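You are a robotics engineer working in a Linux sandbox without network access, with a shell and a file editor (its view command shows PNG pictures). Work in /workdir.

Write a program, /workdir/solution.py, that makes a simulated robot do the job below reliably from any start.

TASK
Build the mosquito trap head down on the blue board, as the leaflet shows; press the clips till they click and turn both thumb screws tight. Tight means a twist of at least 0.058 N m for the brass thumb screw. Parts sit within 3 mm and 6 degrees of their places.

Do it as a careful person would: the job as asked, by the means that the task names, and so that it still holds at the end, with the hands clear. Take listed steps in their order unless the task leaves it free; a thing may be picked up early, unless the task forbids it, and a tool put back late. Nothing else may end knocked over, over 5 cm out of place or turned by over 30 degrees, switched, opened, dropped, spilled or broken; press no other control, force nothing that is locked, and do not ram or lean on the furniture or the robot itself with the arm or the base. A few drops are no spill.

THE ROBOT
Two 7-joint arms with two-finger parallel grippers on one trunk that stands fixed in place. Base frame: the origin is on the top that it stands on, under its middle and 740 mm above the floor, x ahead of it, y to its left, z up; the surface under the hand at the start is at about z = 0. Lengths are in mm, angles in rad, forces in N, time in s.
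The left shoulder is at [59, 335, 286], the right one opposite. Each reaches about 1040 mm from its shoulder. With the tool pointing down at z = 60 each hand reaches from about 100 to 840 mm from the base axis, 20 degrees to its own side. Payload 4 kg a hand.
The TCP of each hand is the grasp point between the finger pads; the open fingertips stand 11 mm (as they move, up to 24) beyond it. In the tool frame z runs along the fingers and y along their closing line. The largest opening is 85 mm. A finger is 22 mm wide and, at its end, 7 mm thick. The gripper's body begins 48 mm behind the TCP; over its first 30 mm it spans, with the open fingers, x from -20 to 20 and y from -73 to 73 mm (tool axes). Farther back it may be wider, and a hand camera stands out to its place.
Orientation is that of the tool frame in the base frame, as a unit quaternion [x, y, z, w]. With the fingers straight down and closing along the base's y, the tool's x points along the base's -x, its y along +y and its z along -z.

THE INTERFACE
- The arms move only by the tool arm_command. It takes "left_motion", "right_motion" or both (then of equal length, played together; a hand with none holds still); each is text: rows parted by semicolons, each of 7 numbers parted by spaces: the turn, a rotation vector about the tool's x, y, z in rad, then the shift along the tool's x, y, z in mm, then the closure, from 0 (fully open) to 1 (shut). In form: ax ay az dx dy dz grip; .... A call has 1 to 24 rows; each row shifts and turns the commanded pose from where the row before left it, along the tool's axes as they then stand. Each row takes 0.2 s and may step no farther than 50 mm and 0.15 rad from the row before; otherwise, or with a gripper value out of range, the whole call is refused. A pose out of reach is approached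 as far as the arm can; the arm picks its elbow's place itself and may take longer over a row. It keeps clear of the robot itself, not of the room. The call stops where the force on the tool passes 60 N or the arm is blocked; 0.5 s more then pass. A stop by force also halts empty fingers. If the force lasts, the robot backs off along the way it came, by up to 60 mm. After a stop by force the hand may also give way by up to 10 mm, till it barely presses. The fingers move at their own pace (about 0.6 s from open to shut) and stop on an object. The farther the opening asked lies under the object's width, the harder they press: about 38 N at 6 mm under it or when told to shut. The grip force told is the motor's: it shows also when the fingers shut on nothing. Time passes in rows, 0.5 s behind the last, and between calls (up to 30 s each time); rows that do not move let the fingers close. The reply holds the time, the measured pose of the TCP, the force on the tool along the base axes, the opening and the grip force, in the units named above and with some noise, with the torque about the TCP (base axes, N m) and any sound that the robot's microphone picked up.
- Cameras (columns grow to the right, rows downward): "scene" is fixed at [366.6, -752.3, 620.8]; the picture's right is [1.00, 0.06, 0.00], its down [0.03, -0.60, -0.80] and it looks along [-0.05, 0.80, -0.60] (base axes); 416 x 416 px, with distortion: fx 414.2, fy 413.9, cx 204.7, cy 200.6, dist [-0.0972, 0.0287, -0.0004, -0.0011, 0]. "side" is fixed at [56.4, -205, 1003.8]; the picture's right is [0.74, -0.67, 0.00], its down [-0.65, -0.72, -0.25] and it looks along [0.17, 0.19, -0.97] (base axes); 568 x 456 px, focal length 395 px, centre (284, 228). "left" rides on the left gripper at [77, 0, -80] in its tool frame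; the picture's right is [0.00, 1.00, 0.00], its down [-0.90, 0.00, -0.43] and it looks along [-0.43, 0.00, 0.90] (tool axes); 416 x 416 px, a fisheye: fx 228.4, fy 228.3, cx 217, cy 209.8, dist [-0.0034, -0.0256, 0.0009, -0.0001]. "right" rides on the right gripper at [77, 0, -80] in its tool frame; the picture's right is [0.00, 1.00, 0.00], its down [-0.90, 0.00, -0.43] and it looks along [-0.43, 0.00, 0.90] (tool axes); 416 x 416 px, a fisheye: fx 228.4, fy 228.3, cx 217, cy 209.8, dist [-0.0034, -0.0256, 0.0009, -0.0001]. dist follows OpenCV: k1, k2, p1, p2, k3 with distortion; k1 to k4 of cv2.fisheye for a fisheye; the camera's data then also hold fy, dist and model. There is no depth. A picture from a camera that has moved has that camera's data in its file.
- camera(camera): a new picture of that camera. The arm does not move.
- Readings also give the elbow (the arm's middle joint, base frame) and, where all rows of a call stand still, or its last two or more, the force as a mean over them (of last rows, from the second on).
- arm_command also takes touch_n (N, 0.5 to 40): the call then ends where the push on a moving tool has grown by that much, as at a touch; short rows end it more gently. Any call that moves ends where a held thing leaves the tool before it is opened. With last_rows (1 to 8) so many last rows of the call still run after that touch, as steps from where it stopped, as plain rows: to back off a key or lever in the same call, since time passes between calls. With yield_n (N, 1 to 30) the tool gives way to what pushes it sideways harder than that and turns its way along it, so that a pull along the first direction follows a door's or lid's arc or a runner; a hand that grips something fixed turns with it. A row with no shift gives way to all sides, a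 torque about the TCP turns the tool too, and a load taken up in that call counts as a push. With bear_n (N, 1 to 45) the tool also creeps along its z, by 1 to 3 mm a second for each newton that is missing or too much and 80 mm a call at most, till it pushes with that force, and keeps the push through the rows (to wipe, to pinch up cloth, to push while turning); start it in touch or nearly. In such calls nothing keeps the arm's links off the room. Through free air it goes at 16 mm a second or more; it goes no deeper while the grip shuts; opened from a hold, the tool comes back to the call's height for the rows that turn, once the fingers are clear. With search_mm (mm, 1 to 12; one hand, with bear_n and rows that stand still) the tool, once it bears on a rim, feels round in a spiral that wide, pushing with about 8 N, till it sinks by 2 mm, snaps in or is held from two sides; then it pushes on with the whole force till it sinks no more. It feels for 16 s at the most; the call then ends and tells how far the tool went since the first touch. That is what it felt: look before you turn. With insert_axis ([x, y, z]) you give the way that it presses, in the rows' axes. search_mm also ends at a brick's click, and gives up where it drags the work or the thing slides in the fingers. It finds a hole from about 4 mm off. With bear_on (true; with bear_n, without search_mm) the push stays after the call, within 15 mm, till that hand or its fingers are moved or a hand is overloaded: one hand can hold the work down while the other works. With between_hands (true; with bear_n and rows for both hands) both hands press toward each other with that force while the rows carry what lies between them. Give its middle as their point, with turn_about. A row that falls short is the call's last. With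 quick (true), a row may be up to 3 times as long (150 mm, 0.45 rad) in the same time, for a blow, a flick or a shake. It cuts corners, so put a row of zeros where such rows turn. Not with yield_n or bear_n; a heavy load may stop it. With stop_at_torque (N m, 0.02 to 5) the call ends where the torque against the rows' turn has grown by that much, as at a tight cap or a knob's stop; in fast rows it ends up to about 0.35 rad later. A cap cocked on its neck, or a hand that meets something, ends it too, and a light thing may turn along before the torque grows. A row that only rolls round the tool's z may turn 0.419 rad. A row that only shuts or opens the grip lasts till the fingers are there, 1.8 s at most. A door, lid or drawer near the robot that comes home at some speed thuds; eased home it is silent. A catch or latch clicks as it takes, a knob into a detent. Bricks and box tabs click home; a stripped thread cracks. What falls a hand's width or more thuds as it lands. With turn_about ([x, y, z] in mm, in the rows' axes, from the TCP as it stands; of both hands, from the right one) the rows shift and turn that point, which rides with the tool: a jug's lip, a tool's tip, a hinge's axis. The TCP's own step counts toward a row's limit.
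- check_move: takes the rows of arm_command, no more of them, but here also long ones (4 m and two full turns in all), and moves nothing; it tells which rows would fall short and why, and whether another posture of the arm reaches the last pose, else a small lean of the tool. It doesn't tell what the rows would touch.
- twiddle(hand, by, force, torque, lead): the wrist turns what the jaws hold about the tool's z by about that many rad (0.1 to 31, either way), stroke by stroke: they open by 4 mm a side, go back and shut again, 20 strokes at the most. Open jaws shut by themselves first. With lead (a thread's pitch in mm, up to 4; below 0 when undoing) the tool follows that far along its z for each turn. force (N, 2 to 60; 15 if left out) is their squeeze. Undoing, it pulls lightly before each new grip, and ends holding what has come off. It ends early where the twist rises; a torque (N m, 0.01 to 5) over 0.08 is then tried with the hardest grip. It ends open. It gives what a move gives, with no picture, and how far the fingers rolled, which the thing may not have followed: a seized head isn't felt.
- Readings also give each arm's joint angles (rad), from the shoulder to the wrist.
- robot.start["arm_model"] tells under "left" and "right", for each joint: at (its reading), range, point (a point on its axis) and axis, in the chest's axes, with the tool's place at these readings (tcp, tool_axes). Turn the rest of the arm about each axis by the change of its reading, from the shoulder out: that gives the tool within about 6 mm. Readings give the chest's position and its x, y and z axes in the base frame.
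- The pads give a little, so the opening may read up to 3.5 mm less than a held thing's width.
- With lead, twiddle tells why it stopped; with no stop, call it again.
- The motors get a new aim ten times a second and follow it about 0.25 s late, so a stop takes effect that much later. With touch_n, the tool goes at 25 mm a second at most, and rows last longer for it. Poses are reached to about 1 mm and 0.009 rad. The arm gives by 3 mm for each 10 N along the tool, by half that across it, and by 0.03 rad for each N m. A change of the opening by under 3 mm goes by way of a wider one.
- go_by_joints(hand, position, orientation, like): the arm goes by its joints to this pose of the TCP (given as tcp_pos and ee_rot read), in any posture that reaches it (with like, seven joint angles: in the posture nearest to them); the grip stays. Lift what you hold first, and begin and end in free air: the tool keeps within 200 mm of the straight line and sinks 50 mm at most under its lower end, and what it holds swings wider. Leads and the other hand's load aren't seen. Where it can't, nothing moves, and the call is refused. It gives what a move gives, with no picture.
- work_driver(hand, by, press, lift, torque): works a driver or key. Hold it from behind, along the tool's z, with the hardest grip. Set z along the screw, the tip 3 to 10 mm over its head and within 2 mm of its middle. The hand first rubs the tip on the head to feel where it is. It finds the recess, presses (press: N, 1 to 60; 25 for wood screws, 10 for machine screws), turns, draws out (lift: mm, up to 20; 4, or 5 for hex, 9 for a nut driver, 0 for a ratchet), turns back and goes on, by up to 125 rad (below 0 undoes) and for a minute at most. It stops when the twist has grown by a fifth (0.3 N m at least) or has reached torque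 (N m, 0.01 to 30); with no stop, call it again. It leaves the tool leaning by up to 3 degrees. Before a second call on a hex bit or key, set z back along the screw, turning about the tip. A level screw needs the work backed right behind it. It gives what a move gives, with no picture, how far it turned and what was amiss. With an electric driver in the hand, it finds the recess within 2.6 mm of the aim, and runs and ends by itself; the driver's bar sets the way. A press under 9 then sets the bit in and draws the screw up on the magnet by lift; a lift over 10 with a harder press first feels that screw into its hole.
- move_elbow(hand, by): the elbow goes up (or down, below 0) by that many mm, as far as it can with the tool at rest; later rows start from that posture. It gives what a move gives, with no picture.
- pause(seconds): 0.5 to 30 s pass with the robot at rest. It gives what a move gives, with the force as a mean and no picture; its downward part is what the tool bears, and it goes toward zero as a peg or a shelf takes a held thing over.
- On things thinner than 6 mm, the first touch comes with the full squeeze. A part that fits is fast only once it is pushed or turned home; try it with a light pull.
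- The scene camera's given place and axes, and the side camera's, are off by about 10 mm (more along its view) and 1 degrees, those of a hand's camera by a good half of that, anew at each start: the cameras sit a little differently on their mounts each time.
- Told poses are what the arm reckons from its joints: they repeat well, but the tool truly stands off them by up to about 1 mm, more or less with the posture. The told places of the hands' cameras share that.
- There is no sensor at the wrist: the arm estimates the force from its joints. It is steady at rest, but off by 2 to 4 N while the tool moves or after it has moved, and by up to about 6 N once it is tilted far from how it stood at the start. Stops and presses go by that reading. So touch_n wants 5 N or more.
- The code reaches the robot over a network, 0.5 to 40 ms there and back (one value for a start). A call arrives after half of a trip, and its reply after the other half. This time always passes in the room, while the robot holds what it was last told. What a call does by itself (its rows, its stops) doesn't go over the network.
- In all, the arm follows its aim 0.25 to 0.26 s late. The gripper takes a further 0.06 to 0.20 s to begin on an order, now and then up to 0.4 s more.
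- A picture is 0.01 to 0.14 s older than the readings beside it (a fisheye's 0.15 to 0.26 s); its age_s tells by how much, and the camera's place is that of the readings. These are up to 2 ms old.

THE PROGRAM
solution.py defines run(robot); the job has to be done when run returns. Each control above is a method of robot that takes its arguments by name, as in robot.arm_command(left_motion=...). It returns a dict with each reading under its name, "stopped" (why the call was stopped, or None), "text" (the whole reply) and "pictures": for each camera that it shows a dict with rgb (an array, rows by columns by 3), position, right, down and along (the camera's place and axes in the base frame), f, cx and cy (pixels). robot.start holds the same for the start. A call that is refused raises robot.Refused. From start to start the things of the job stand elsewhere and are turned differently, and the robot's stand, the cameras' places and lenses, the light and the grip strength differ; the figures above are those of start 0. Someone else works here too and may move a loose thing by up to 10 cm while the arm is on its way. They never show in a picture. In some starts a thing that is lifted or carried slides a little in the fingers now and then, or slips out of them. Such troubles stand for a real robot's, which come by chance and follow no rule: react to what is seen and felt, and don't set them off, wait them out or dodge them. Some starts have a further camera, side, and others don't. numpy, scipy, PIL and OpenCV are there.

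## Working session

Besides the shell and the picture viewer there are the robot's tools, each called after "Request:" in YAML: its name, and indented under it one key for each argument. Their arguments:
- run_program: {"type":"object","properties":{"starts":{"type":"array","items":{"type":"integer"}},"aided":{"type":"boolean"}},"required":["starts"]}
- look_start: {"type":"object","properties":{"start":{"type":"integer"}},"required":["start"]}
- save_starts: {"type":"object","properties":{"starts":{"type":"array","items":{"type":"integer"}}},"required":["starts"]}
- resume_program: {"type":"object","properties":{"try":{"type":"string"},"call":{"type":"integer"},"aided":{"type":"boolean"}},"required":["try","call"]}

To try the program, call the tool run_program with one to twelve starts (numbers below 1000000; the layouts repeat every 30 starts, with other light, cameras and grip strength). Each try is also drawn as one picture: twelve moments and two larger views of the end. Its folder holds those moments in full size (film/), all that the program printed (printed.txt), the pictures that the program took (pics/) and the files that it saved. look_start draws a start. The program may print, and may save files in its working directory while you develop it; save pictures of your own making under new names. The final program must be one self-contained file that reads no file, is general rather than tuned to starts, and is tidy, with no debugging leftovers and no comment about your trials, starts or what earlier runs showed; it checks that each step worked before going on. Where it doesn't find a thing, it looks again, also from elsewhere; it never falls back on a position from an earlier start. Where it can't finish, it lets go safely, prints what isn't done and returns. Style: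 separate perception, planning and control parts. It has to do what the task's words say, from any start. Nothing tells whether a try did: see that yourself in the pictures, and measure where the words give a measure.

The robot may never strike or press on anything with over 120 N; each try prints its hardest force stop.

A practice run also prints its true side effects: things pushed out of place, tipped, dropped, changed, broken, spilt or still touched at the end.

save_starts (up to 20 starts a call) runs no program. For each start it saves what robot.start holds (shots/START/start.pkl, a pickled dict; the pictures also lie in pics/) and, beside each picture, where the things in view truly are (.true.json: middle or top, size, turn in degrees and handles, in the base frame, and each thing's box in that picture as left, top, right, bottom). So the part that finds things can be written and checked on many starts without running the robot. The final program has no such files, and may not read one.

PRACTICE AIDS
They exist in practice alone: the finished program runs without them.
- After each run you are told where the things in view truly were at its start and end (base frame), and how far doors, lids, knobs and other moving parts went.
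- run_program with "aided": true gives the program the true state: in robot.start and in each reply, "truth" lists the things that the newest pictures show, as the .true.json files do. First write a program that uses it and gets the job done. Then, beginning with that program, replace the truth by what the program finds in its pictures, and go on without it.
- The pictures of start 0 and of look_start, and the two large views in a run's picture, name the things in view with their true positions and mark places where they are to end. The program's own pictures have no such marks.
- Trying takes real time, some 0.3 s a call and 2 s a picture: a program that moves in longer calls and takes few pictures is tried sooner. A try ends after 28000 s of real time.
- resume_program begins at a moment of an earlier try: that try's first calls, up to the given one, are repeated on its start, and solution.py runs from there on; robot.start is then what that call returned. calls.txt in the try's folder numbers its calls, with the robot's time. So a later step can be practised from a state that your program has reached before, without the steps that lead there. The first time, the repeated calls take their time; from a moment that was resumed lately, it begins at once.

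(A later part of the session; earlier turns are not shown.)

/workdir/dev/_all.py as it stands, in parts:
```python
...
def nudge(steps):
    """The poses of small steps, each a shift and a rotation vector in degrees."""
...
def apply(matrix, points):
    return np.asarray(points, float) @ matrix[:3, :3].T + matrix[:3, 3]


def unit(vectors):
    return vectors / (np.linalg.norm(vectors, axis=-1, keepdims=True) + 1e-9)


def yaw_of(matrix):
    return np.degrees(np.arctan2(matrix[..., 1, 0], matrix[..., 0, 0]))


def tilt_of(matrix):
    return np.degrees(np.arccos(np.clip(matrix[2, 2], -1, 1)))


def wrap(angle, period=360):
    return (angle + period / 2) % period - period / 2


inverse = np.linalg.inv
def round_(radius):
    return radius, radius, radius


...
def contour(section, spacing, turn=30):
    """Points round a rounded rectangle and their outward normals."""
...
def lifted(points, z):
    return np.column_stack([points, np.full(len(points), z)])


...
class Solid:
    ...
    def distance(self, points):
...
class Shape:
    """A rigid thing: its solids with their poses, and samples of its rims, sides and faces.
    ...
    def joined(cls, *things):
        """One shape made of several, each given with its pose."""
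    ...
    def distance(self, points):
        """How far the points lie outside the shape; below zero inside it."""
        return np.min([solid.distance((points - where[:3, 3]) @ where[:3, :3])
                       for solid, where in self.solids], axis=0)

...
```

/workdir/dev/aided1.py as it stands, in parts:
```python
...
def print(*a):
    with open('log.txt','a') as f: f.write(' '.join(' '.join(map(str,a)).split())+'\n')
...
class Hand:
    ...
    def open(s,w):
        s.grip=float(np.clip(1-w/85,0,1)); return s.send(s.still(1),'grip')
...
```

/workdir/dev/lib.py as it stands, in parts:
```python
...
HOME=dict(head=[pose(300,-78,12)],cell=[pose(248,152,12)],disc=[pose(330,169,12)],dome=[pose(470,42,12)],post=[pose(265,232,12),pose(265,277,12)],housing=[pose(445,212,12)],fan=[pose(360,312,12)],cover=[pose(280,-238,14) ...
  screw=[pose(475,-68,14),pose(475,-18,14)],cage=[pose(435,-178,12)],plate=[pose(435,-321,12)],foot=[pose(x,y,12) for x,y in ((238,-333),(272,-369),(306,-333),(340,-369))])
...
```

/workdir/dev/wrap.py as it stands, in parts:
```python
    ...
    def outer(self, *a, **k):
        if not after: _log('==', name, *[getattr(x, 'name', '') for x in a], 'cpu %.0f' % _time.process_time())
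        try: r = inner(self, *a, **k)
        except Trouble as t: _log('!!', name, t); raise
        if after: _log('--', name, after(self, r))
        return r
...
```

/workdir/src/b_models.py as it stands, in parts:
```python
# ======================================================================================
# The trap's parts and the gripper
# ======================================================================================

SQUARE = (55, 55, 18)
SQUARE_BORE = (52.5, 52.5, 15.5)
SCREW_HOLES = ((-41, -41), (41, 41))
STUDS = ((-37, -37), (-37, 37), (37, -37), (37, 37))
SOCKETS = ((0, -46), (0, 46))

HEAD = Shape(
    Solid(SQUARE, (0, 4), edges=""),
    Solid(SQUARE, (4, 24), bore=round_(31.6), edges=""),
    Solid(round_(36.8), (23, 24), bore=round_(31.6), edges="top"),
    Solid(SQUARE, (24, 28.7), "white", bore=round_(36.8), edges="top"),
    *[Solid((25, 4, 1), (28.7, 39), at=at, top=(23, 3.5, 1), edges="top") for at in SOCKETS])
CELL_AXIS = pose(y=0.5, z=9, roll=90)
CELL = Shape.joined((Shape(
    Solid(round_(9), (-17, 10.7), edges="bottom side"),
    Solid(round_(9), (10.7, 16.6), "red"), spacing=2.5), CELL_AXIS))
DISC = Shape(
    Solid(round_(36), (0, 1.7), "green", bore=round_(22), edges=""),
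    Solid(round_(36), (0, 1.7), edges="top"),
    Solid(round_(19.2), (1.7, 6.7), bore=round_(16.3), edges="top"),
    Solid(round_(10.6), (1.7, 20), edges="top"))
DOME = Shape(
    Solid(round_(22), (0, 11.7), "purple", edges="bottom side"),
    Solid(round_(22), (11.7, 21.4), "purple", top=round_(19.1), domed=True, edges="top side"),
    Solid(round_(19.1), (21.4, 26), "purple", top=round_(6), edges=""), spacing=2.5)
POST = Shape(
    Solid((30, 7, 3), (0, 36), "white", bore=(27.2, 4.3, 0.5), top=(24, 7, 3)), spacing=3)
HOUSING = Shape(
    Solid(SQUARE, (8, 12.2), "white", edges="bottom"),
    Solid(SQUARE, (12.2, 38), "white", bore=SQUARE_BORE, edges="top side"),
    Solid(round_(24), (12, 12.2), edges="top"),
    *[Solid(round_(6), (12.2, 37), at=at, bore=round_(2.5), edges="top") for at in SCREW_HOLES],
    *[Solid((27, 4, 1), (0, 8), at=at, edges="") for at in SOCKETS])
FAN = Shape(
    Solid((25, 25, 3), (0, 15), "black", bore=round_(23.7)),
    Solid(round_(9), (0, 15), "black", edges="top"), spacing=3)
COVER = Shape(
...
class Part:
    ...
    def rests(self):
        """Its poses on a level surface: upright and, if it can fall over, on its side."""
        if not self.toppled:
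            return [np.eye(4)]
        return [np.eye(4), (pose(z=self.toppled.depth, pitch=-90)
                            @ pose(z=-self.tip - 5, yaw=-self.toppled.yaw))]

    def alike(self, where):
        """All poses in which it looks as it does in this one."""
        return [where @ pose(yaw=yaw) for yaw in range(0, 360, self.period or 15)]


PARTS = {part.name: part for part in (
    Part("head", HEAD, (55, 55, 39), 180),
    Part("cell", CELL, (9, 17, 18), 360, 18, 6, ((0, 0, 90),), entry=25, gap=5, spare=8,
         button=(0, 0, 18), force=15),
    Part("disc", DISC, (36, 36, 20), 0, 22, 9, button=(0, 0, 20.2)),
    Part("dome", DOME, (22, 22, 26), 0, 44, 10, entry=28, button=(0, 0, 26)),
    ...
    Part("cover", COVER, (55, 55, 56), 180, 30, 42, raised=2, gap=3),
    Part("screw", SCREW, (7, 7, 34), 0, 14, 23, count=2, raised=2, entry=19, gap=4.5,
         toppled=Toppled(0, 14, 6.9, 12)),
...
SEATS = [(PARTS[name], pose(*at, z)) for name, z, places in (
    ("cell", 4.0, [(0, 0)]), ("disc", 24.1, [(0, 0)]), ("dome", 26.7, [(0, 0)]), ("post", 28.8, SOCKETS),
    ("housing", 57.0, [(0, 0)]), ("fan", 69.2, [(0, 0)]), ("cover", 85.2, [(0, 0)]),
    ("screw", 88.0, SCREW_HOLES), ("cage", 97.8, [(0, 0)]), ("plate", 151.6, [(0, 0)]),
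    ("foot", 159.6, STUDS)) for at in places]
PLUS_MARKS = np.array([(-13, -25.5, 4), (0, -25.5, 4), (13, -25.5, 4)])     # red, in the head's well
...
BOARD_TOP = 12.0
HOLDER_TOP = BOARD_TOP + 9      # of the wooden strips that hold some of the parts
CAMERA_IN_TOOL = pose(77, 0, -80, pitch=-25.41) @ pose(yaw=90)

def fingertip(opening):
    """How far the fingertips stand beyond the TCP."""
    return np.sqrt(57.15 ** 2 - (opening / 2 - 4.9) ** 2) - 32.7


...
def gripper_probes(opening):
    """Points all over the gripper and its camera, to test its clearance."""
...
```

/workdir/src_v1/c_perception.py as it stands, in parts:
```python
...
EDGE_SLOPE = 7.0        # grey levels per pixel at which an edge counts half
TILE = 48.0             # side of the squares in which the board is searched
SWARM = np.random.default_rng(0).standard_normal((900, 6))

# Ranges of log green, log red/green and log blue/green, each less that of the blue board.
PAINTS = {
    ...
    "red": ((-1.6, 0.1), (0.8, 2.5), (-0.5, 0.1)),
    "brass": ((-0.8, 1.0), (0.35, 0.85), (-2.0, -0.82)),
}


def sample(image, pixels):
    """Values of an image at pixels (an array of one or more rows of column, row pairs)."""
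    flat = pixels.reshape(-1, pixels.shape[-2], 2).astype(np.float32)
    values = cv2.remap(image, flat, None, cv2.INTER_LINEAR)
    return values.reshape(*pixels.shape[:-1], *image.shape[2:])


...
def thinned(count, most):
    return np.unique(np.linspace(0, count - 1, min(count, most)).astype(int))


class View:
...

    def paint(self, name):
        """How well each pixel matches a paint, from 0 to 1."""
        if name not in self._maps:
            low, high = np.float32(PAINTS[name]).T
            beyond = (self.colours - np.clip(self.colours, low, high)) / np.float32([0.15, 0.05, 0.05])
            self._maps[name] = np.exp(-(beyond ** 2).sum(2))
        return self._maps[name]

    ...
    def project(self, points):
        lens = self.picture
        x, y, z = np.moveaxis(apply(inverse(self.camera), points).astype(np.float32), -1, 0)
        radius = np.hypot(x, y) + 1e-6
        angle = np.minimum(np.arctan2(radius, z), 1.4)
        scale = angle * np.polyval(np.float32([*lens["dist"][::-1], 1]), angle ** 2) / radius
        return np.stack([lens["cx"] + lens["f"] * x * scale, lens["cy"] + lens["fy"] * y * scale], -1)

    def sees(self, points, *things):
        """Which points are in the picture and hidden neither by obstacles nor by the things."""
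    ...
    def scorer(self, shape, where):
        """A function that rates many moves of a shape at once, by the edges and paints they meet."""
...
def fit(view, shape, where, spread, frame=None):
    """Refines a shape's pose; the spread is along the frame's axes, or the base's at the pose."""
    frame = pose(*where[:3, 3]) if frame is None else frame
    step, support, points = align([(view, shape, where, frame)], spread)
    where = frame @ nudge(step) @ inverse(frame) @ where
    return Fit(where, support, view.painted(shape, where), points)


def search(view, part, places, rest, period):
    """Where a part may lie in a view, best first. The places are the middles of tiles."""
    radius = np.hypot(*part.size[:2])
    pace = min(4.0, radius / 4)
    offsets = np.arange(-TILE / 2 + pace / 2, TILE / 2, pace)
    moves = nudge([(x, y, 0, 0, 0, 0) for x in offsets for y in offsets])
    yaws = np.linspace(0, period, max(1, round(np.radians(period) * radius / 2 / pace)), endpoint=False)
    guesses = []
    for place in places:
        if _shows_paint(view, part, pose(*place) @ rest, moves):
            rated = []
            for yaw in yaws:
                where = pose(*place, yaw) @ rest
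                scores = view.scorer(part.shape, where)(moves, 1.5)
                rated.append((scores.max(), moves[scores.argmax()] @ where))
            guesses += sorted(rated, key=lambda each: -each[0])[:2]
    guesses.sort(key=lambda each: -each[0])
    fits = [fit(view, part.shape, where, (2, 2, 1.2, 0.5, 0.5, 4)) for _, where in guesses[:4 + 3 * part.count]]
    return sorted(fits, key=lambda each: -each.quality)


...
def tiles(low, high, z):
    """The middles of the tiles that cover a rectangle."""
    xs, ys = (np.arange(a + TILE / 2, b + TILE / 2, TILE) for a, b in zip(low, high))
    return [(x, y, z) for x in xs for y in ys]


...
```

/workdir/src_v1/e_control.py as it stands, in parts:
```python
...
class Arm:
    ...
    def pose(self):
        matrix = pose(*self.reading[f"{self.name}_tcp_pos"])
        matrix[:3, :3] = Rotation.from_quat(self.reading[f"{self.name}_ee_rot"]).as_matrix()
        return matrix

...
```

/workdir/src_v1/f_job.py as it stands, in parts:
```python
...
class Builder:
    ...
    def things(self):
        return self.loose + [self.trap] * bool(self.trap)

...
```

```bash
cd /workdir; sed -i 's/entry=19, gap=4.5,/entry=19, gap=4,/' src/b_models.py; python - <<'E'
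p='src/c_perception.py'; s=open(p).read()
s=s.replace('''TILE = 48.0             # side of the squares in which the board is searched
''','''TILE = 48.0             # side of the squares in which the board is searched
SEEN = 0.34             # the quality from which a fit is believed where the thing is expected
FOUND = 0.44            # and the quality from which it is believed anywhere
''')
s=s.replace('''    "brass": ((-0.8, 1.0), (0.35, 0.85), (-2.0, -0.82)),
''','''    "brass": ((-0.8, 1.0), (0.35, 0.85), (-2.0, -0.82)),
    "wood": ((0.1, 0.8), (0.5, 0.65), (-0.7, -0.52)),
''')
s=s.replace('''    def paint(self, name):
''','''    def among(self, things):
        """The same view, with more things that hide what lies behind them."""
        view = copy(self)
        view.obstacles = self.obstacles + [(thing.part.shape, thing.pose) for thing in things]
        return view

    def paint(self, name):
''')
s=s[:s.index('def search(view')]+'''def track(view, shape, where, spread, frame=None):
    """Like fit, but allows for a larger shift and tilt where that matches much better."""
    near = fit(view, shape, where, spread, frame)
    if near.quality > 0.5:
        return near
    far = fit(view, shape, where, (5, 5, 4, 7, 7, 7), frame)
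    far = fit(view, shape, far.pose, (1.5, 1.5, 1.5, 3, 3, 3))
    return far if far.quality > max(near.quality + 0.12, SEEN) else near


def guesses(view, part, places, rest):
    """Rough poses in which a part may lie, best first. The places are the middles of tiles."""
    upright = tilt_of(rest) < 1
    radius = max(np.hypot(*part.size[:2]), 0 if upright else part.size[2] / 2)
    period, pace = part.period if upright else 360, min(4.0, radius / 4)
    count = max(1, round(np.radians(period) * radius / 2 / pace))
    offsets = np.arange(-TILE / 2 + pace / 2, TILE / 2, pace)
    moves = nudge([(x, y, 0, 0, 0, 0) for x in offsets for y in offsets])
    rated = [np.zeros((1, 5))]
    for place in places:
        if _shows_paint(view, part, pose(*place) @ rest, moves):
            for yaw in np.arange(count) * period / count:
                scores = view.scorer(part.shape, pose(*place, yaw) @ rest)(moves, 1.5)
                rated.append(np.column_stack([scores, lifted(moves[:, :3, 3] + place, yaw)]))
    rated = np.vstack(rated)
    while rated[:, 0].max(initial=0) > 0.1:
        best = rated[rated[:, 0].argmax()]
        yield pose(*best[1:]) @ rest
        rated = rated[(np.linalg.norm(rated[:, 1:4] - best[1:4], axis=1) > 3 * pace)
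                      | (np.abs(wrap(rated[:, 4] - best[4], period or 360)) > 25)]


def _shows_paint(view, part, where, moves):
    """Whether enough of the part's paint shows anywhere in a tile."""
    for name, points in view.spots(part.shape, where).items():
        pixels = view.project(points[thinned(len(points), 30)] + moves[:, None, :3, 3])
        if sample(view.paint(name), pixels).mean(1).max() > 0.45:
            return True
    return False


def lattice(low, high, z, step=TILE):
    """The middles of the squares that cover a rectangle."""
    xs, ys = (np.arange(a + step / 2, b + step / 2, step) for a, b in zip(low, high))
    return np.array([(x, y, z) for x in xs for y in ys])


def painted_points(views, name, points):
    """Those of the points that show a paint in any of the views."""
    return points[np.any([view.sees(points) & (sample(view.paint(name), view.project(points)) > 0.5)
                          for view in views], axis=0)]


def find_board(views):
    """The corners (least and greatest x, y) of the blue board."""
    blue = painted_points(views, "board", lattice((50, -700), (900, 700), BOARD_TOP, 8))
    return np.percentile(blue[:, :2], [0.5, 99.5], axis=0) if len(blue) > 300 else None


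def plus_end(view, head):
    """The head's pose, turned so that the red marks in its well lie as in the model."""
    def redness(where):
        return sample(view.colours, view.project(apply(where, PLUS_MARKS)))[:, 1].mean()
    return max((head, head @ pose(yaw=180)), key=redness)


def hole_end(view, foot):
    """A foot's pose, turned over if its end that faces the camera says so. Its hole is darker."""
    height = PARTS["foot"].size[2]
    facing = unit(apply(inverse(foot), view.camera[:3, 3]))[2]
    circle = contour(round_(1), np.inf, 45)[0]
    ring, core = (sample(view.colours, view.project(apply(foot, lifted(
        circle * radius, height * (facing > 0)))))[:, 0] for radius in (5, 0.8))
    if abs(facing) > 0.35 and (np.median(ring) - core.mean() > 0.3) == (facing > 0):
        return foot @ pose(z=height, roll=180)
    return foot


@dataclass(eq=False)
class Thing:
    """A part, or the trap so far, and where it is."""
    part: Part
    pose: np.ndarray

    @property
    def middle(self):
        return apply(self.pose, (0, 0, self.part.size[2] / 2))

    @property
    def upright(self):
        return tilt_of(self.pose) < 35

    def hull(self):
        return apply(self.pose, self.part.shape.hull)

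    def gap_to(self, where):
        """How far it would have to move, at its rim, to take another pose."""
        points = self.part.shape.hull
        return min(np.linalg.norm(apply(each, points) - self.hull(), axis=1).max()
                   for each in self.part.alike(where))

    def settle(self, view, where):
        """Takes a measured pose, without the slight tilt that is only noise."""
        self.pose = hole_end(view, where) if self.part.name == "foot" else where
        for rest in self.part.rests:
            base = self.pose @ inverse(rest)
            if tilt_of(base) < 2.5:
                self.pose = pose(*base[:3, 3], yaw_of(base)) @ rest


class Scene:
    """What is known to lie where."""

    def __init__(self, board):
        self.board = board
        self.loose = []                     # the things that are not fitted yet
        self.trap = None                    # the head with all that is fitted to it
        self.fitted = []                    # those things, in the head's frame
        self.holders = np.zeros((0, 3))     # points on low obstacles

    def others(self, thing=None):
        return [other for other in (*self.loose, self.trap) if other and other is not thing]

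    def of_kind(self, part):
        return [thing for thing in self.loose if thing.part is part]

    def take_stock(self, views):
        """Lists the upright parts on the board. The best matches claim their places first."""
        matches = []
        for view in views:
            self.note_holders(view)
            for part in PARTS.values():
                rough = guesses(view, part, self._tiles(view, part)[0], np.eye(4))
                matches += [(fit(view, part.shape, where, (2, 2, 1.2, 0.5, 0.5, 4)), part, view)
                            for where in islice(rough, 4 + 3 * part.count)]
        for found, part, view in sorted(matches, key=lambda each: -each[0].quality):
            thing = Thing(part, found.pose)
            if (found.quality > FOUND and len(self.of_kind(part)) < part.count
                    and self._is_free(thing, found.pose)):
                thing.settle(view, found.pose)
                self.loose.append(thing)

    def note_holders(self, view):
        points = lattice(self.board[0] + 15, self.board[1] - 15, HOLDER_TOP, 4)
        near = np.linalg.norm(points - view.camera[:3, 3], axis=1) < 350
        wood = painted_points([view], "wood", points[near])
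        self.holders = np.unique(np.vstack([self.holders, wood]), axis=0)

    def check(self, view, thing, spread):
        """Whether a thing is seen about where it is thought to be; if so its pose is refined."""
        found = track(view.among(self.others(thing)), thing.part.shape, thing.pose, spread)
        if found.quality > SEEN:
            thing.settle(view, found.pose)
        return found.quality > SEEN

    def pick_out(self, view, thing):
        """Whether a thing is found anywhere in a view, lying in any way; if so it takes the pose."""
        part, crowded = thing.part, view.among(self.others(thing))

        def possible(where):
            return self._is_free(thing, where) and crowded.sees(Thing(part, where).hull()).any()

        matches = [track(crowded, part.shape, thing.pose, (3, 3, 2, 2, 2, 4))]
        for places in self._tiles(view, part):
            for rest in part.rests:
                rough = filter(possible, islice(guesses(view, part, places, rest), 60))
                matches += [track(crowded, part.shape, where, (2, 2, 1.2, 0.5, 0.5, 5))
                            for where in islice(rough, 3)]
            best = max(matches, key=lambda each: each.quality)
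            if best.quality > FOUND:
                thing.settle(view, best.pose)
                return True
        return False

    def _tiles(self, view, part):
        """Where to search in a view: on the board, on the trap and on the table round the board."""
        low, high = self.board
        table = lattice(low - 2 * TILE, high + (0, 2 * TILE), 0)
        groups = [lattice(low - 10, high + 10, BOARD_TOP + part.raised),
                  table[((table[:, :2] < low) | (table[:, :2] > high)).any(1)]]
        if self.trap and part is not self.trap.part:
            plumb = np.array([(40, 0, z) for z in range(200, 0, -1)])
            deck = plumb[(self.trap.part.shape.distance(plumb) < 0.5).argmax(), 2]
            groups.insert(1, apply(self.trap.pose, lattice((-TILE, -TILE), (TILE, TILE), deck)))
        return [tiles[np.abs(tiles[:, :2] - view.tool[:2, 3]).max(1) < 260] for tiles in groups]

    def _is_free(self, thing, where):
        """Whether nothing else is known to be where a thing seems to be."""
        seeming = Thing(thing.part, where)
        if seeming.hull()[:, 2].min() > HOLDER_TOP + 8:
            return all(np.linalg.norm(apply(self.trap.pose, other.middle) - seeming.middle) > 14
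                       for other in self.fitted if other.part is thing.part)
        return all(np.linalg.norm((seeming.middle - other.middle)[:2])
                   > max(13, min(thing.part.size[:2]) + min(other.part.size[:2]) - 8)
                   for other in self.others(thing))

    def place_trap(self, view, spread, least=SEEN, points=0):
        """Whether the trap is seen about where it was; if so its pose is refined."""
        found = fit(view, self.trap.part.shape, self.trap.pose, spread)
        seen = found.quality > least and found.points > points
        if seen:
            self.trap.pose = pose(*found.pose[:2, 3], BOARD_TOP, yaw_of(found.pose))
            if not self.fitted and not points:
                self.trap.pose = plus_end(view, self.trap.pose)
        return seen

    def join(self, thing, seat):
        """Makes a thing a part of the trap."""
        self.loose.remove(thing)
        self.fitted.append(Thing(thing.part, seat))
        shape = Shape.joined((self.trap.part.shape, np.eye(4)), (thing.part.shape, seat))
        self.trap.part = replace(self.trap.part, shape=shape)


'''
open(p,'w').write(s)

p='src/d_planning.py'
open(p,'w').write('''# ======================================================================================
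# Planning
# ======================================================================================

DOWN = pose(pitch=180)          # the tool pointing down, closing along y, its camera behind
WRIST = np.array([0, 0, -310.0, 1])     # in the tool frame
WRIST_RANGE = (285, 715)        # from the shoulder
APPROACH = 45.0                 # height over a grasp from which the part is looked at
APPROACH_SPARE = 16.0           # how much wider than the part the fingers come down
STATION_GAP = 2.0               # height over the board at which a part is let go


@dataclass
class Grasp:
    """A way to hold a part, and where it is to be brought so."""
    side: int               # 1 for the left arm, -1 for the right
    tool: np.ndarray        # the tool in the part's frame
    pinch: np.ndarray       # the point between the pads, in the part's frame
    width: float            # between the pads
    goal: np.ndarray        # the part in the head's frame, as it is let go


def angles_of(tools):
    """Tool poses as their places and their yaws, leans and rolls from pointing down."""
    turns = tools @ DOWN
    leans = -np.degrees(np.arcsin(np.clip(turns[..., 2, 0], -1, 1)))
    rolls = np.degrees(np.arctan2(turns[..., 2, 1], turns[..., 2, 2]))
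    return np.concatenate([tools[..., :3, 3], np.stack([yaw_of(turns), leans, rolls], -1)], -1)


def tool_of(angles):
    return pose(*angles) @ DOWN


def line_between(start, goal, pace, turn):
    """Places and angles from one tool pose to another, which never pass the wrist's limit."""
    ends = angles_of(np.array([start, goal]))
    change = np.abs(ends[1] - ends[0])
    return np.linspace(*ends, 2 + int(max(np.hypot(*change[:2]) / pace, change[3:].max() / turn)))


def upright_holds(part):
    """The tool poses in a part's frame by which it is held from above, with their pinch points."""
    for x, y, yaw in part.pinches:
        for turn in (0, 180):
            for lean in (0, 10, -10, 15, -15, 20, -20, 30, -30):
                # A leaning pad is shifted so that its lower corner stays at the same height.
                corner = np.sign(lean) * PAD * (1 - abs(lean) / 50), 0, part.tip - abs(lean) / 25
                yield (pose(x, y, yaw=yaw + turn) @ pose(*corner, pitch=lean)
                       @ pose(-PAD * np.sign(lean), 0, fingertip(part.width)) @ DOWN,
                       np.array([x, y, part.tip + 5]))


def slanting_holds(part):
    """The holds of a fallen part. The pads clear the ground before and after a quarter turn."""
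    toppled, height = part.toppled, part.size[2]
    for spin in part.alike(pose(yaw=toppled.yaw)):
        for turn in (0, 180):
            for slant in (30, 45, 60, 75, 90, 135, 150):
                across, along = PAD * np.abs([np.cos(np.radians(slant)), np.sin(np.radians(slant))])
                middle = ((across - toppled.depth + 1.5, 0, toppled.low + along) if slant <= 90 else
                          (across - toppled.depth - 1, 0, height - 1.5 - along))
                yield (spin @ pose(*middle, pitch=slant) @ pose(z=fingertip(toppled.width), yaw=turn)
                       @ DOWN, np.array([0, 0, min(part.tip + 5, middle[2] + 5)]))


class Planner:
    """Chooses grasps, viewpoints and routes that are in reach and keep clear of things."""

    def __init__(self, shoulders, scene):
        self.shoulders, self.scene = shoulders, scene

    def effort(self, side, tools):
        """How awkward tool poses are for an arm; infinite for those out of reach."""
        stretch = np.linalg.norm((tools @ WRIST)[..., :3] - self.shoulders[side], axis=-1)
        yaw, lean, roll = np.moveaxis(angles_of(tools)[..., 3:], -1, 0)
        within = ((WRIST_RANGE[0] <= stretch) & (stretch <= WRIST_RANGE[1]) & (-92 <= side * yaw)
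                  & (side * yaw <= 172) & (np.abs(lean) < 66) & (np.abs(roll) < 25))
        cost = (np.abs(yaw) / 120 + np.maximum(0, -side * yaw - 30) / 20 + np.abs(lean) / 30
                + np.abs(roll) / 10 + np.maximum(0, stretch - 540) / 150)
        return np.where(within, cost, np.inf)

    def ground(self, points):
        """The height of the board or table under the points; beyond the board the leaflet rises."""
        low, high = self.scene.board
        on_board = ((points[:, :2] > low - 25) & (points[:, :2] < high + 25)).all(1)
        return BOARD_TOP * on_board + 1.5 * np.maximum(0, points[:, 0] - high[0] - 20)

    def crowding(self, tool, openings, others, floor):
        """The cost of coming down to a pose and moving the fingers there; infinite for a clash."""
        points = np.vstack([apply(pose(z=rise) @ tool, gripper_probes(openings[0]))
                            for rise in (0, 20)])
        clearance = (points[:, 2] - np.minimum(self.ground(points), floor)).min()
        clearance = min(clearance, (points[:, 2] - self.ground(points))[points[:, 2] > 25].min())
        for other in others:
            if np.linalg.norm(points[:, :2] - other.middle[:2], axis=1).min() < 90:
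                inside = apply(inverse(other.pose), points)
                clearance = min(clearance, other.part.shape.distance(inside).min())
        tips = np.vstack([apply(tool, gripper_probes(opening)) for opening in openings])
        apart = tips[tips[:, 2] < tips[:, 2].min() + 8, None] - self.scene.holders
        snagged = ((np.hypot(apart[..., 0], apart[..., 1]) < 4) & (apart[..., 2] < 0)).any()
        return np.inf if clearance < -2 else max(0, 2 - clearance) + 4 * snagged

    def grasps(self, thing, goals, others, most=8):
        """Ways to bring a thing to any of the goals, each with its cost, the best first."""
        part, slanting = thing.part, thing.part.toppled and not thing.upright
        tools, pinches = map(np.array, zip(*(slanting_holds if slanting else upright_holds)(part)))
        width = part.toppled.width if slanting else part.width
        picks, places = thing.pose @ tools, self.scene.trap.pose @ np.array(goals)[:, None] @ tools
        twists = np.abs(angles_of(places)[..., 3] - angles_of(picks)[:, 3])
        sides = list(self.shoulders)
        costs = np.array([self.effort(side, picks) + np.maximum(0, -side * picks[:, 1, 3]) / 50
                          + self.effort(side, places) + twists / 100 for side in sides])
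        floor = min(BOARD_TOP, thing.hull()[:, 2].min())
        rated, at_pick = [], {}
        for index in np.argsort(costs, axis=None)[:60 * most]:
            arm, goal, hold = np.unravel_index(index, costs.shape)
            cost = costs[arm, goal, hold]
            if cost >= (rated[most - 1][0] if len(rated) >= most else np.inf):
                break
            if hold not in at_pick:
                at_pick[hold] = self.crowding(picks[hold], (width + APPROACH_SPARE, width), others, floor)
            cost += at_pick[hold]
            if np.isfinite(cost):
                cost += self.crowding(places[goal, hold], (width + part.spare,), others, BOARD_TOP)
            if np.isfinite(cost):
                rated.append((cost, Grasp(sides[arm], tools[hold], pinches[hold], width, goals[goal])))
                rated.sort(key=lambda each: each[0])
        return rated[:most]

    def stations(self, thing, goals, others):
        """Poses on free spots of the board from which a thing could go straight to a goal."""
        low, high = self.scene.board
        spots = lattice(low + 40, high - 60, BOARD_TOP, 20)
        marks = np.vstack([self.scene.holders, *[other.hull() for other in others]])
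        room = np.array([np.linalg.norm(marks[:, :2] - spot[:2], axis=1).min() for spot in spots])
        worth = np.minimum(room, 90) - np.linalg.norm(spots - thing.middle, axis=1) / 12
        worth[room < np.hypot(*thing.part.size[:2]) + 25] = -np.inf
        rest, rated = thing.part.rests[0 if thing.upright else -1], []
        for _ in range(5):
            if np.isfinite(worth.max()):
                spot = spots[worth.argmax()]
                worth[np.linalg.norm(spots - spot, axis=1) < 80] = -np.inf
                for yaw in range(0, 360, 30):
                    station = Thing(thing.part, pose(*spot, yaw) @ rest)
                    rated += [(cost, station) for cost, _ in self.grasps(station, goals, others, 1)]
        return [station for _, station in sorted(rated, key=lambda each: each[0])]

    def over(self, side, point, height, yaw=0.0):
        """The least leaning tool pose in reach that points at a point from some height."""
        tools = np.array([tool_of([*point, yaw, lean, 0]) @ pose(z=-height)
                          for lean in (0, 10, 20, 30, -10, -20, -30)])
        return tools[np.isfinite(self.effort(side, tools)).argmax()]

    def lookouts(self, near):
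        """Places over which to look for a thing, the nearest first, and the height to look from."""
        low, high = self.scene.board
        places = [low + (high - low) * (x, y) for x in (0.2, 0.7) for y in (0.08, 0.36, 0.64, 0.92)]
        places.sort(key=lambda place: np.linalg.norm(place - near))
        tops = [thing.hull()[:, 2].max() for thing in self.scene.others()]
        return [np.clip(near, low, high), *places], max(180, max(tops, default=0) + 50)

    def route(self, start, goal, probes, things):
        """Tool poses from one to another, just high enough to clear the things on the way."""
        line = line_between(start, goal, 25, 8)
        blocks = []
        for hull in (thing.hull() for thing in things):
            middle = hull[:, :2].mean(0)
            blocks.append((middle, np.linalg.norm(hull[:, :2] - middle, axis=1).max(), hull[:, 2].max()))
        heights = []
        for angles in line:
            points = apply(tool_of(angles), probes)
            floor = np.maximum(self.ground(points), BOARD_TOP + 18)
            for middle, radius, top in blocks:
                close = np.linalg.norm(points[:, :2] - middle, axis=1) < radius + 25
                floor[close] = np.maximum(floor[close], top)
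            heights.append(angles[2] + max(0, (floor + 20 - points[:, 2]).max()))
        apart = np.abs(np.subtract.outer(range(len(line)), range(len(line))))
        line[:, 2] = (np.array(heights) - 30 * np.maximum(apart - 1, 0)).max(1)
        return [tool_of(angles) for angles in line] + [goal]


''')
p='src/b_models.py'; s=open(p).read()
s=s.replace('''CAMERA_IN_TOOL =''','''PAD = 11.0                      # half the width of a finger
CAMERA_IN_TOOL =''')
open(p,'w').write(s)
E
cat > dev/p1.py <<'E'
from lib import *
import time
sc=Scene(np.array([[215,-380],[500,380.]]))
pl=Planner({1:np.array([59,335,286.]),-1:np.array([59,-335,286.])},sc)
sc.loose=[Thing(PARTS[n],T) for n in HOME for T in HOME[n]]; sc.trap=sc.loose.pop(0)
def desc(th,g): return g.side,angles_of(th.pose@g.tool).round().tolist(),angles_of(sc.trap.pose@g.goal@g.tool).round().tolist()
rng=np.random.default_rng(0)
for part,seat in SEATS:
    th=min(sc.of_kind(part),key=lambda t:t.middle[0]+t.middle[1]/10); t=time.time()
    goals=part.alike(pose(z=part.gap)@seat); oth=sc.others(th)
    G=pl.grasps(th,goals,oth); c,g=G[0]
    print(f'{part.name:8s}',round(c,2),*desc(th,g),len(G),round(time.time()-t,1),'crowd',round(pl.crowding(th.pose@g.tool,(g.width+16,g.width),oth,12),1),round(pl.crowding(sc.trap.pose@g.goal@g.tool,(g.width+part.spare,),oth,12),1))
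    if (part.toppled or part.name=='cell') and len(sc.of_kind(part))==part.count:
        xy={'cell':(265,80),'post':(280,120),'screw':(410,-75),'foot':(265,-255)}[part.name]
        cases=[pose(*xy,12,yaw)@part.rests[-1] for yaw in range(0,360,45)]+([pose(*xy,25,roll=180)] if part.name=='foot' else [])
        for P in cases:
            f=Thing(part,P); t=time.time(); G=pl.grasps(f,goals,oth)
            if G: print('    direct',round(G[0][0],2),*desc(f,G[0][1]),len(G),round(time.time()-t,1))
            else:
                S=pl.stations(f,goals,oth); t1=time.time()-t
                for st in S:
                    G=pl.grasps(f,part.alike(inverse(sc.trap.pose)@pose(z=2)@st.pose),oth)
                    if G: print('    staged',len(S),round(G[0][0],2),*desc(f,G[0][1]),'then',*desc(st,pl.grasps(st,goals,oth)[0][1]),round(t1,1),round(time.time()-t,1)); break
                else: print('    NONE',len(S))
    sc.join(th,seat)
E
cd dev; mv ../src/e_control.py ../src/f_job.py /tmp/; python p1.py; mv /tmp/e_control.py /tmp/f_job.py ../src/
```

```text
cell     2.17 1 [248.0, 150.0, 43.0, 90.0, -10.0, 0.0] [300.0, -80.0, 52.0, 90.0, -10.0, 0.0] 8 0.0 crowd 0 0
    direct 1.5 1 [265.0, 80.0, 42.0, 90.0, -0.0, 0.0] [300.0, -78.0, 51.0, 90.0, -0.0, 0.0] 8 0.0
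    direct 2.33 1 [265.0, 80.0, 42.0, 135.0, -0.0, 0.0] [300.0, -78.0, 51.0, 90.0, -0.0, 0.0] 8 0.0
    direct 3.25 -1 [265.0, 80.0, 42.0, -0.0, -0.0, 0.0] [300.0, -78.0, 51.0, -90.0, -0.0, 0.0] 8 0.0
    direct 4.82 -1 [265.0, 80.0, 42.0, 45.0, -0.0, 0.0] [300.0, -78.0, 51.0, -90.0, -0.0, 0.0] 8 0.0
    direct 6.3 1 [265.0, 80.0, 42.0, 90.0, -0.0, 0.0] [300.0, -78.0, 51.0, -90.0, -0.0, 0.0] 8 0.0
    direct 3.23 1 [265.0, 80.0, 42.0, -45.0, -0.0, 0.0] [300.0, -78.0, 51.0, 90.0, -0.0, 0.0] 8 0.0
    direct 1.65 1 [265.0, 80.0, 42.0, -0.0, -0.0, 0.0] [300.0, -78.0, 51.0, 90.0, -0.0, 0.0] 8 0.0
    direct 1.58 1 [265.0, 80.0, 42.0, 45.0, -0.0, 0.0] [300.0, -78.0, 51.0, 90.0, -0.0, 0.0] 8 0.0
disc     0.0 1 [330.0, 169.0, 45.0, 0.0, -0.0, 0.0] [300.0, -78.0, 72.0, 0.0, -0.0, 0.0] 8 0.0 crowd 0 0
dome     0.0 1 [470.0, 42.0, 44.0, 0.0, -0.0, 0.0] [300.0, -78.0, 73.0, 0.0, -0.0, 0.0] 8 0.0 crowd 0 0
post     0.79 1 [267.0, 232.0, 61.0, 0.0, 10.0, 0.0] [302.0, -124.0, 92.0, 0.0, 10.0, 0.0] 8 0.0 crowd 0 0
    direct 10.05 -1 [275.0, 120.0, 35.0, 0.0, -45.0, 0.0] [300.0, -108.0, 76.0, 90.0, 45.0, 0.0] 2 0.0
    direct 4.58 1 [278.0, 118.0, 36.0, 45.0, -30.0, 0.0] [300.0, -107.0, 74.0, 90.0, 60.0, 0.0] 6 0.0
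    direct 4.5 1 [280.0, 118.0, 36.0, 90.0, -30.0, 0.0] [300.0, -107.0, 74.0, 90.0, 60.0, 0.0] 8 0.0
    direct 5.32 1 [282.0, 118.0, 36.0, 135.0, -30.0, 0.0] [300.0, -107.0, 74.0, 90.0, 60.0, 0.0] 8 0.0
    direct 7.5 -1 [282.0, 120.0, 36.0, -0.0, 30.0, -0.0] [300.0, -107.0, 74.0, -90.0, -60.0, 0.0] 7 0.0
    direct 8.06 1 [284.0, 124.0, 33.0, 45.0, 60.0, -0.0] [300.0, -138.0, 77.0, 90.0, -30.0, 0.0] 6 0.0
    direct 12.59 -1 [280.0, 122.0, 36.0, -90.0, -30.0, 0.0] [300.0, -107.0, 74.0, 90.0, 60.0, 0.0] 4 0.0
    direct 11.26 -1 [278.0, 122.0, 36.0, -45.0, -30.0, 0.0] [300.0, -107.0, 74.0, 90.0, 60.0, 0.0] 2 0.0
post     1.0 1 [268.0, 277.0, 61.0, 0.0, 15.0, 0.0] [303.0, -32.0, 92.0, 0.0, 15.0, 0.0] 8 0.0 crowd 0 0
housing  0.0 1 [445.0, 266.0, 60.0, 0.0, -0.0, 0.0] [300.0, -24.0, 120.0, 0.0, -0.0, 0.0] 8 0.0 crowd 0 0
fan      0.0 1 [360.0, 312.0, 38.0, 0.0, -0.0, 0.0] [300.0, -78.0, 109.0, 0.0, -0.0, 0.0] 8 0.0 crowd 0 0
cover    0.67 -1 [282.0, -238.0, 81.0, 0.0, 10.0, 0.0] [302.0, -78.0, 167.0, 0.0, 10.0, 0.0] 8 0.1 crowd 0 0
screw    0.0 -1 [475.0, -68.0, 61.0, 0.0, -0.0, 0.0] [259.0, -119.0, 151.0, 0.0, -0.0, 0.0] 8 0.1 crowd 0 0
    staged 57 12.41 -1 [431.0, -75.0, 36.0, 0.0, 45.0, 0.0] [307.0, 60.0, 38.0, -150.0, 45.0, 0.0] then 1 [333.0, 75.0, 39.0, 30.0, 45.0, -0.0] [240.0, -124.0, 141.0, 15.0, -45.0, 0.0] 2.0 2.8
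    staged 57 5.76 -1 [414.0, -71.0, 38.0, -135.0, -0.0, 0.0] [320.0, 70.0, 40.0, -0.0, -0.0, 0.0] then 1 [331.0, 70.0, 40.0, -0.0, 30.0, -0.0] [238.0, -119.0, 138.0, -0.0, -60.0, 0.0] 2.2 2.4
    direct 7.21 -1 [410.0, -86.0, 35.0, -90.0, 60.0, -0.0] [259.0, -103.0, 143.0, -90.0, -30.0, 0.0] 8 0.2
    direct 4.04 -1 [414.0, -79.0, 40.0, -45.0, 30.0, -0.0] [244.0, -104.0, 138.0, -45.0, -60.0, 0.0] 8 0.2
    direct 3.79 -1 [416.0, -75.0, 40.0, -0.0, 30.0, -0.0] [238.0, -114.0, 138.0, -15.0, -60.0, 0.0] 8 0.1
    direct 5.23 -1 [414.0, -71.0, 40.0, 45.0, 30.0, -0.0] [238.0, -114.0, 138.0, -15.0, -60.0, 0.0] 8 0.1
    direct 8.11 -1 [410.0, -66.0, 39.0, -90.0, -45.0, 0.0] [269.0, -136.0, 141.0, -60.0, 45.0, 0.0] 8 0.2
    staged 57 7.39 1 [414.0, -79.0, 38.0, 135.0, -0.0, 0.0] [320.0, 70.0, 40.0, -0.0, -0.0, 0.0] then 1 [331.0, 70.0, 40.0, -0.0, 30.0, -0.0] [238.0, -119.0, 138.0, -0.0, -60.0, 0.0] 2.1 2.2
screw    0.0 -1 [475.0, -18.0, 61.0, 0.0, -0.0, 0.0] [341.0, -37.0, 151.0, 0.0, -0.0, 0.0] 8 0.1 crowd 0 0
cage     0.0 -1 [435.0, -124.0, 80.0, 0.0, -0.0, 0.0] [300.0, -24.0, 181.0, 0.0, -0.0, 0.0] 8 0.1 crowd 0 0
plate    0.0 -1 [435.0, -321.0, 45.0, 0.0, -0.0, 0.0] [300.0, -78.0, 200.0, 0.0, -0.0, 0.0] 8 0.1 crowd 0 0
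foot     1.33 -1 [243.0, -333.0, 41.0, 0.0, 20.0, 0.0] [268.0, -115.0, 204.0, 0.0, 20.0, 0.0] 8 0.1 crowd 0 0
    direct 9.01 1 [250.0, -255.0, 39.0, 0.0, -45.0, 0.0] [279.0, -106.0, 198.0, 30.0, 45.0, 0.0] 8 0.1
    direct 10.27 1 [257.0, -263.0, 40.0, 45.0, -30.0, 0.0] [277.0, -101.0, 195.0, 45.0, 60.0, 0.0] 8 0.1
    direct 4.5 -1 [265.0, -272.0, 35.0, -90.0, 60.0, -0.0] [263.0, -100.0, 200.0, -90.0, -30.0, 0.0] 8 0.1
    direct 3.75 -1 [277.0, -267.0, 35.0, -45.0, 60.0, -0.0] [252.0, -104.0, 200.0, -45.0, -30.0, 0.0] 8 0.1
    direct 3.0 -1 [282.0, -255.0, 35.0, -0.0, 60.0, -0.0] [248.0, -115.0, 200.0, -0.0, -30.0, 0.0] 8 0.1
    direct 5.45 -1 [277.0, -243.0, 35.0, 45.0, 60.0, -0.0] [248.0, -115.0, 200.0, -0.0, -30.0, 0.0] 8 0.4
    direct 8.02 -1 [265.0, -243.0, 40.0, 90.0, 30.0, -0.0] [243.0, -110.0, 195.0, -15.0, -60.0, 0.0] 8 0.2
    direct 10.03 1 [254.0, -244.0, 39.0, -45.0, -45.0, 0.0] [279.0, -106.0, 198.0, 30.0, 45.0, 0.0] 8 0.1
    staged 49 9.66 1 [279.0, -247.0, 39.0, 30.0, 45.0, -0.0] [243.0, -230.0, 38.0, 0.0, -45.0, -0.0] then -1 [282.0, -230.0, 35.0, -0.0, 60.0, -0.0] [248.0, -115.0, 200.0, -0.0, -30.0, 0.0] 2.2 2.4
foot     1.0 -1 [275.0, -369.0, 41.0, 0.0, 15.0, 0.0] [266.0, -41.0, 204.0, 0.0, 15.0, 0.0] 8 0.1 crowd 0 0
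foot     0.67 -1 [308.0, -333.0, 41.0, 0.0, 10.0, 0.0] [339.0, -115.0, 204.0, 0.0, 10.0, 0.0] 8 0.1 crowd 0 0
foot     0.0 -1 [340.0, -369.0, 40.0, 0.0, -0.0, 0.0] [337.0, -41.0, 202.0, 0.0, -0.0, 0.0] 8 0.1 crowd 0 0
```

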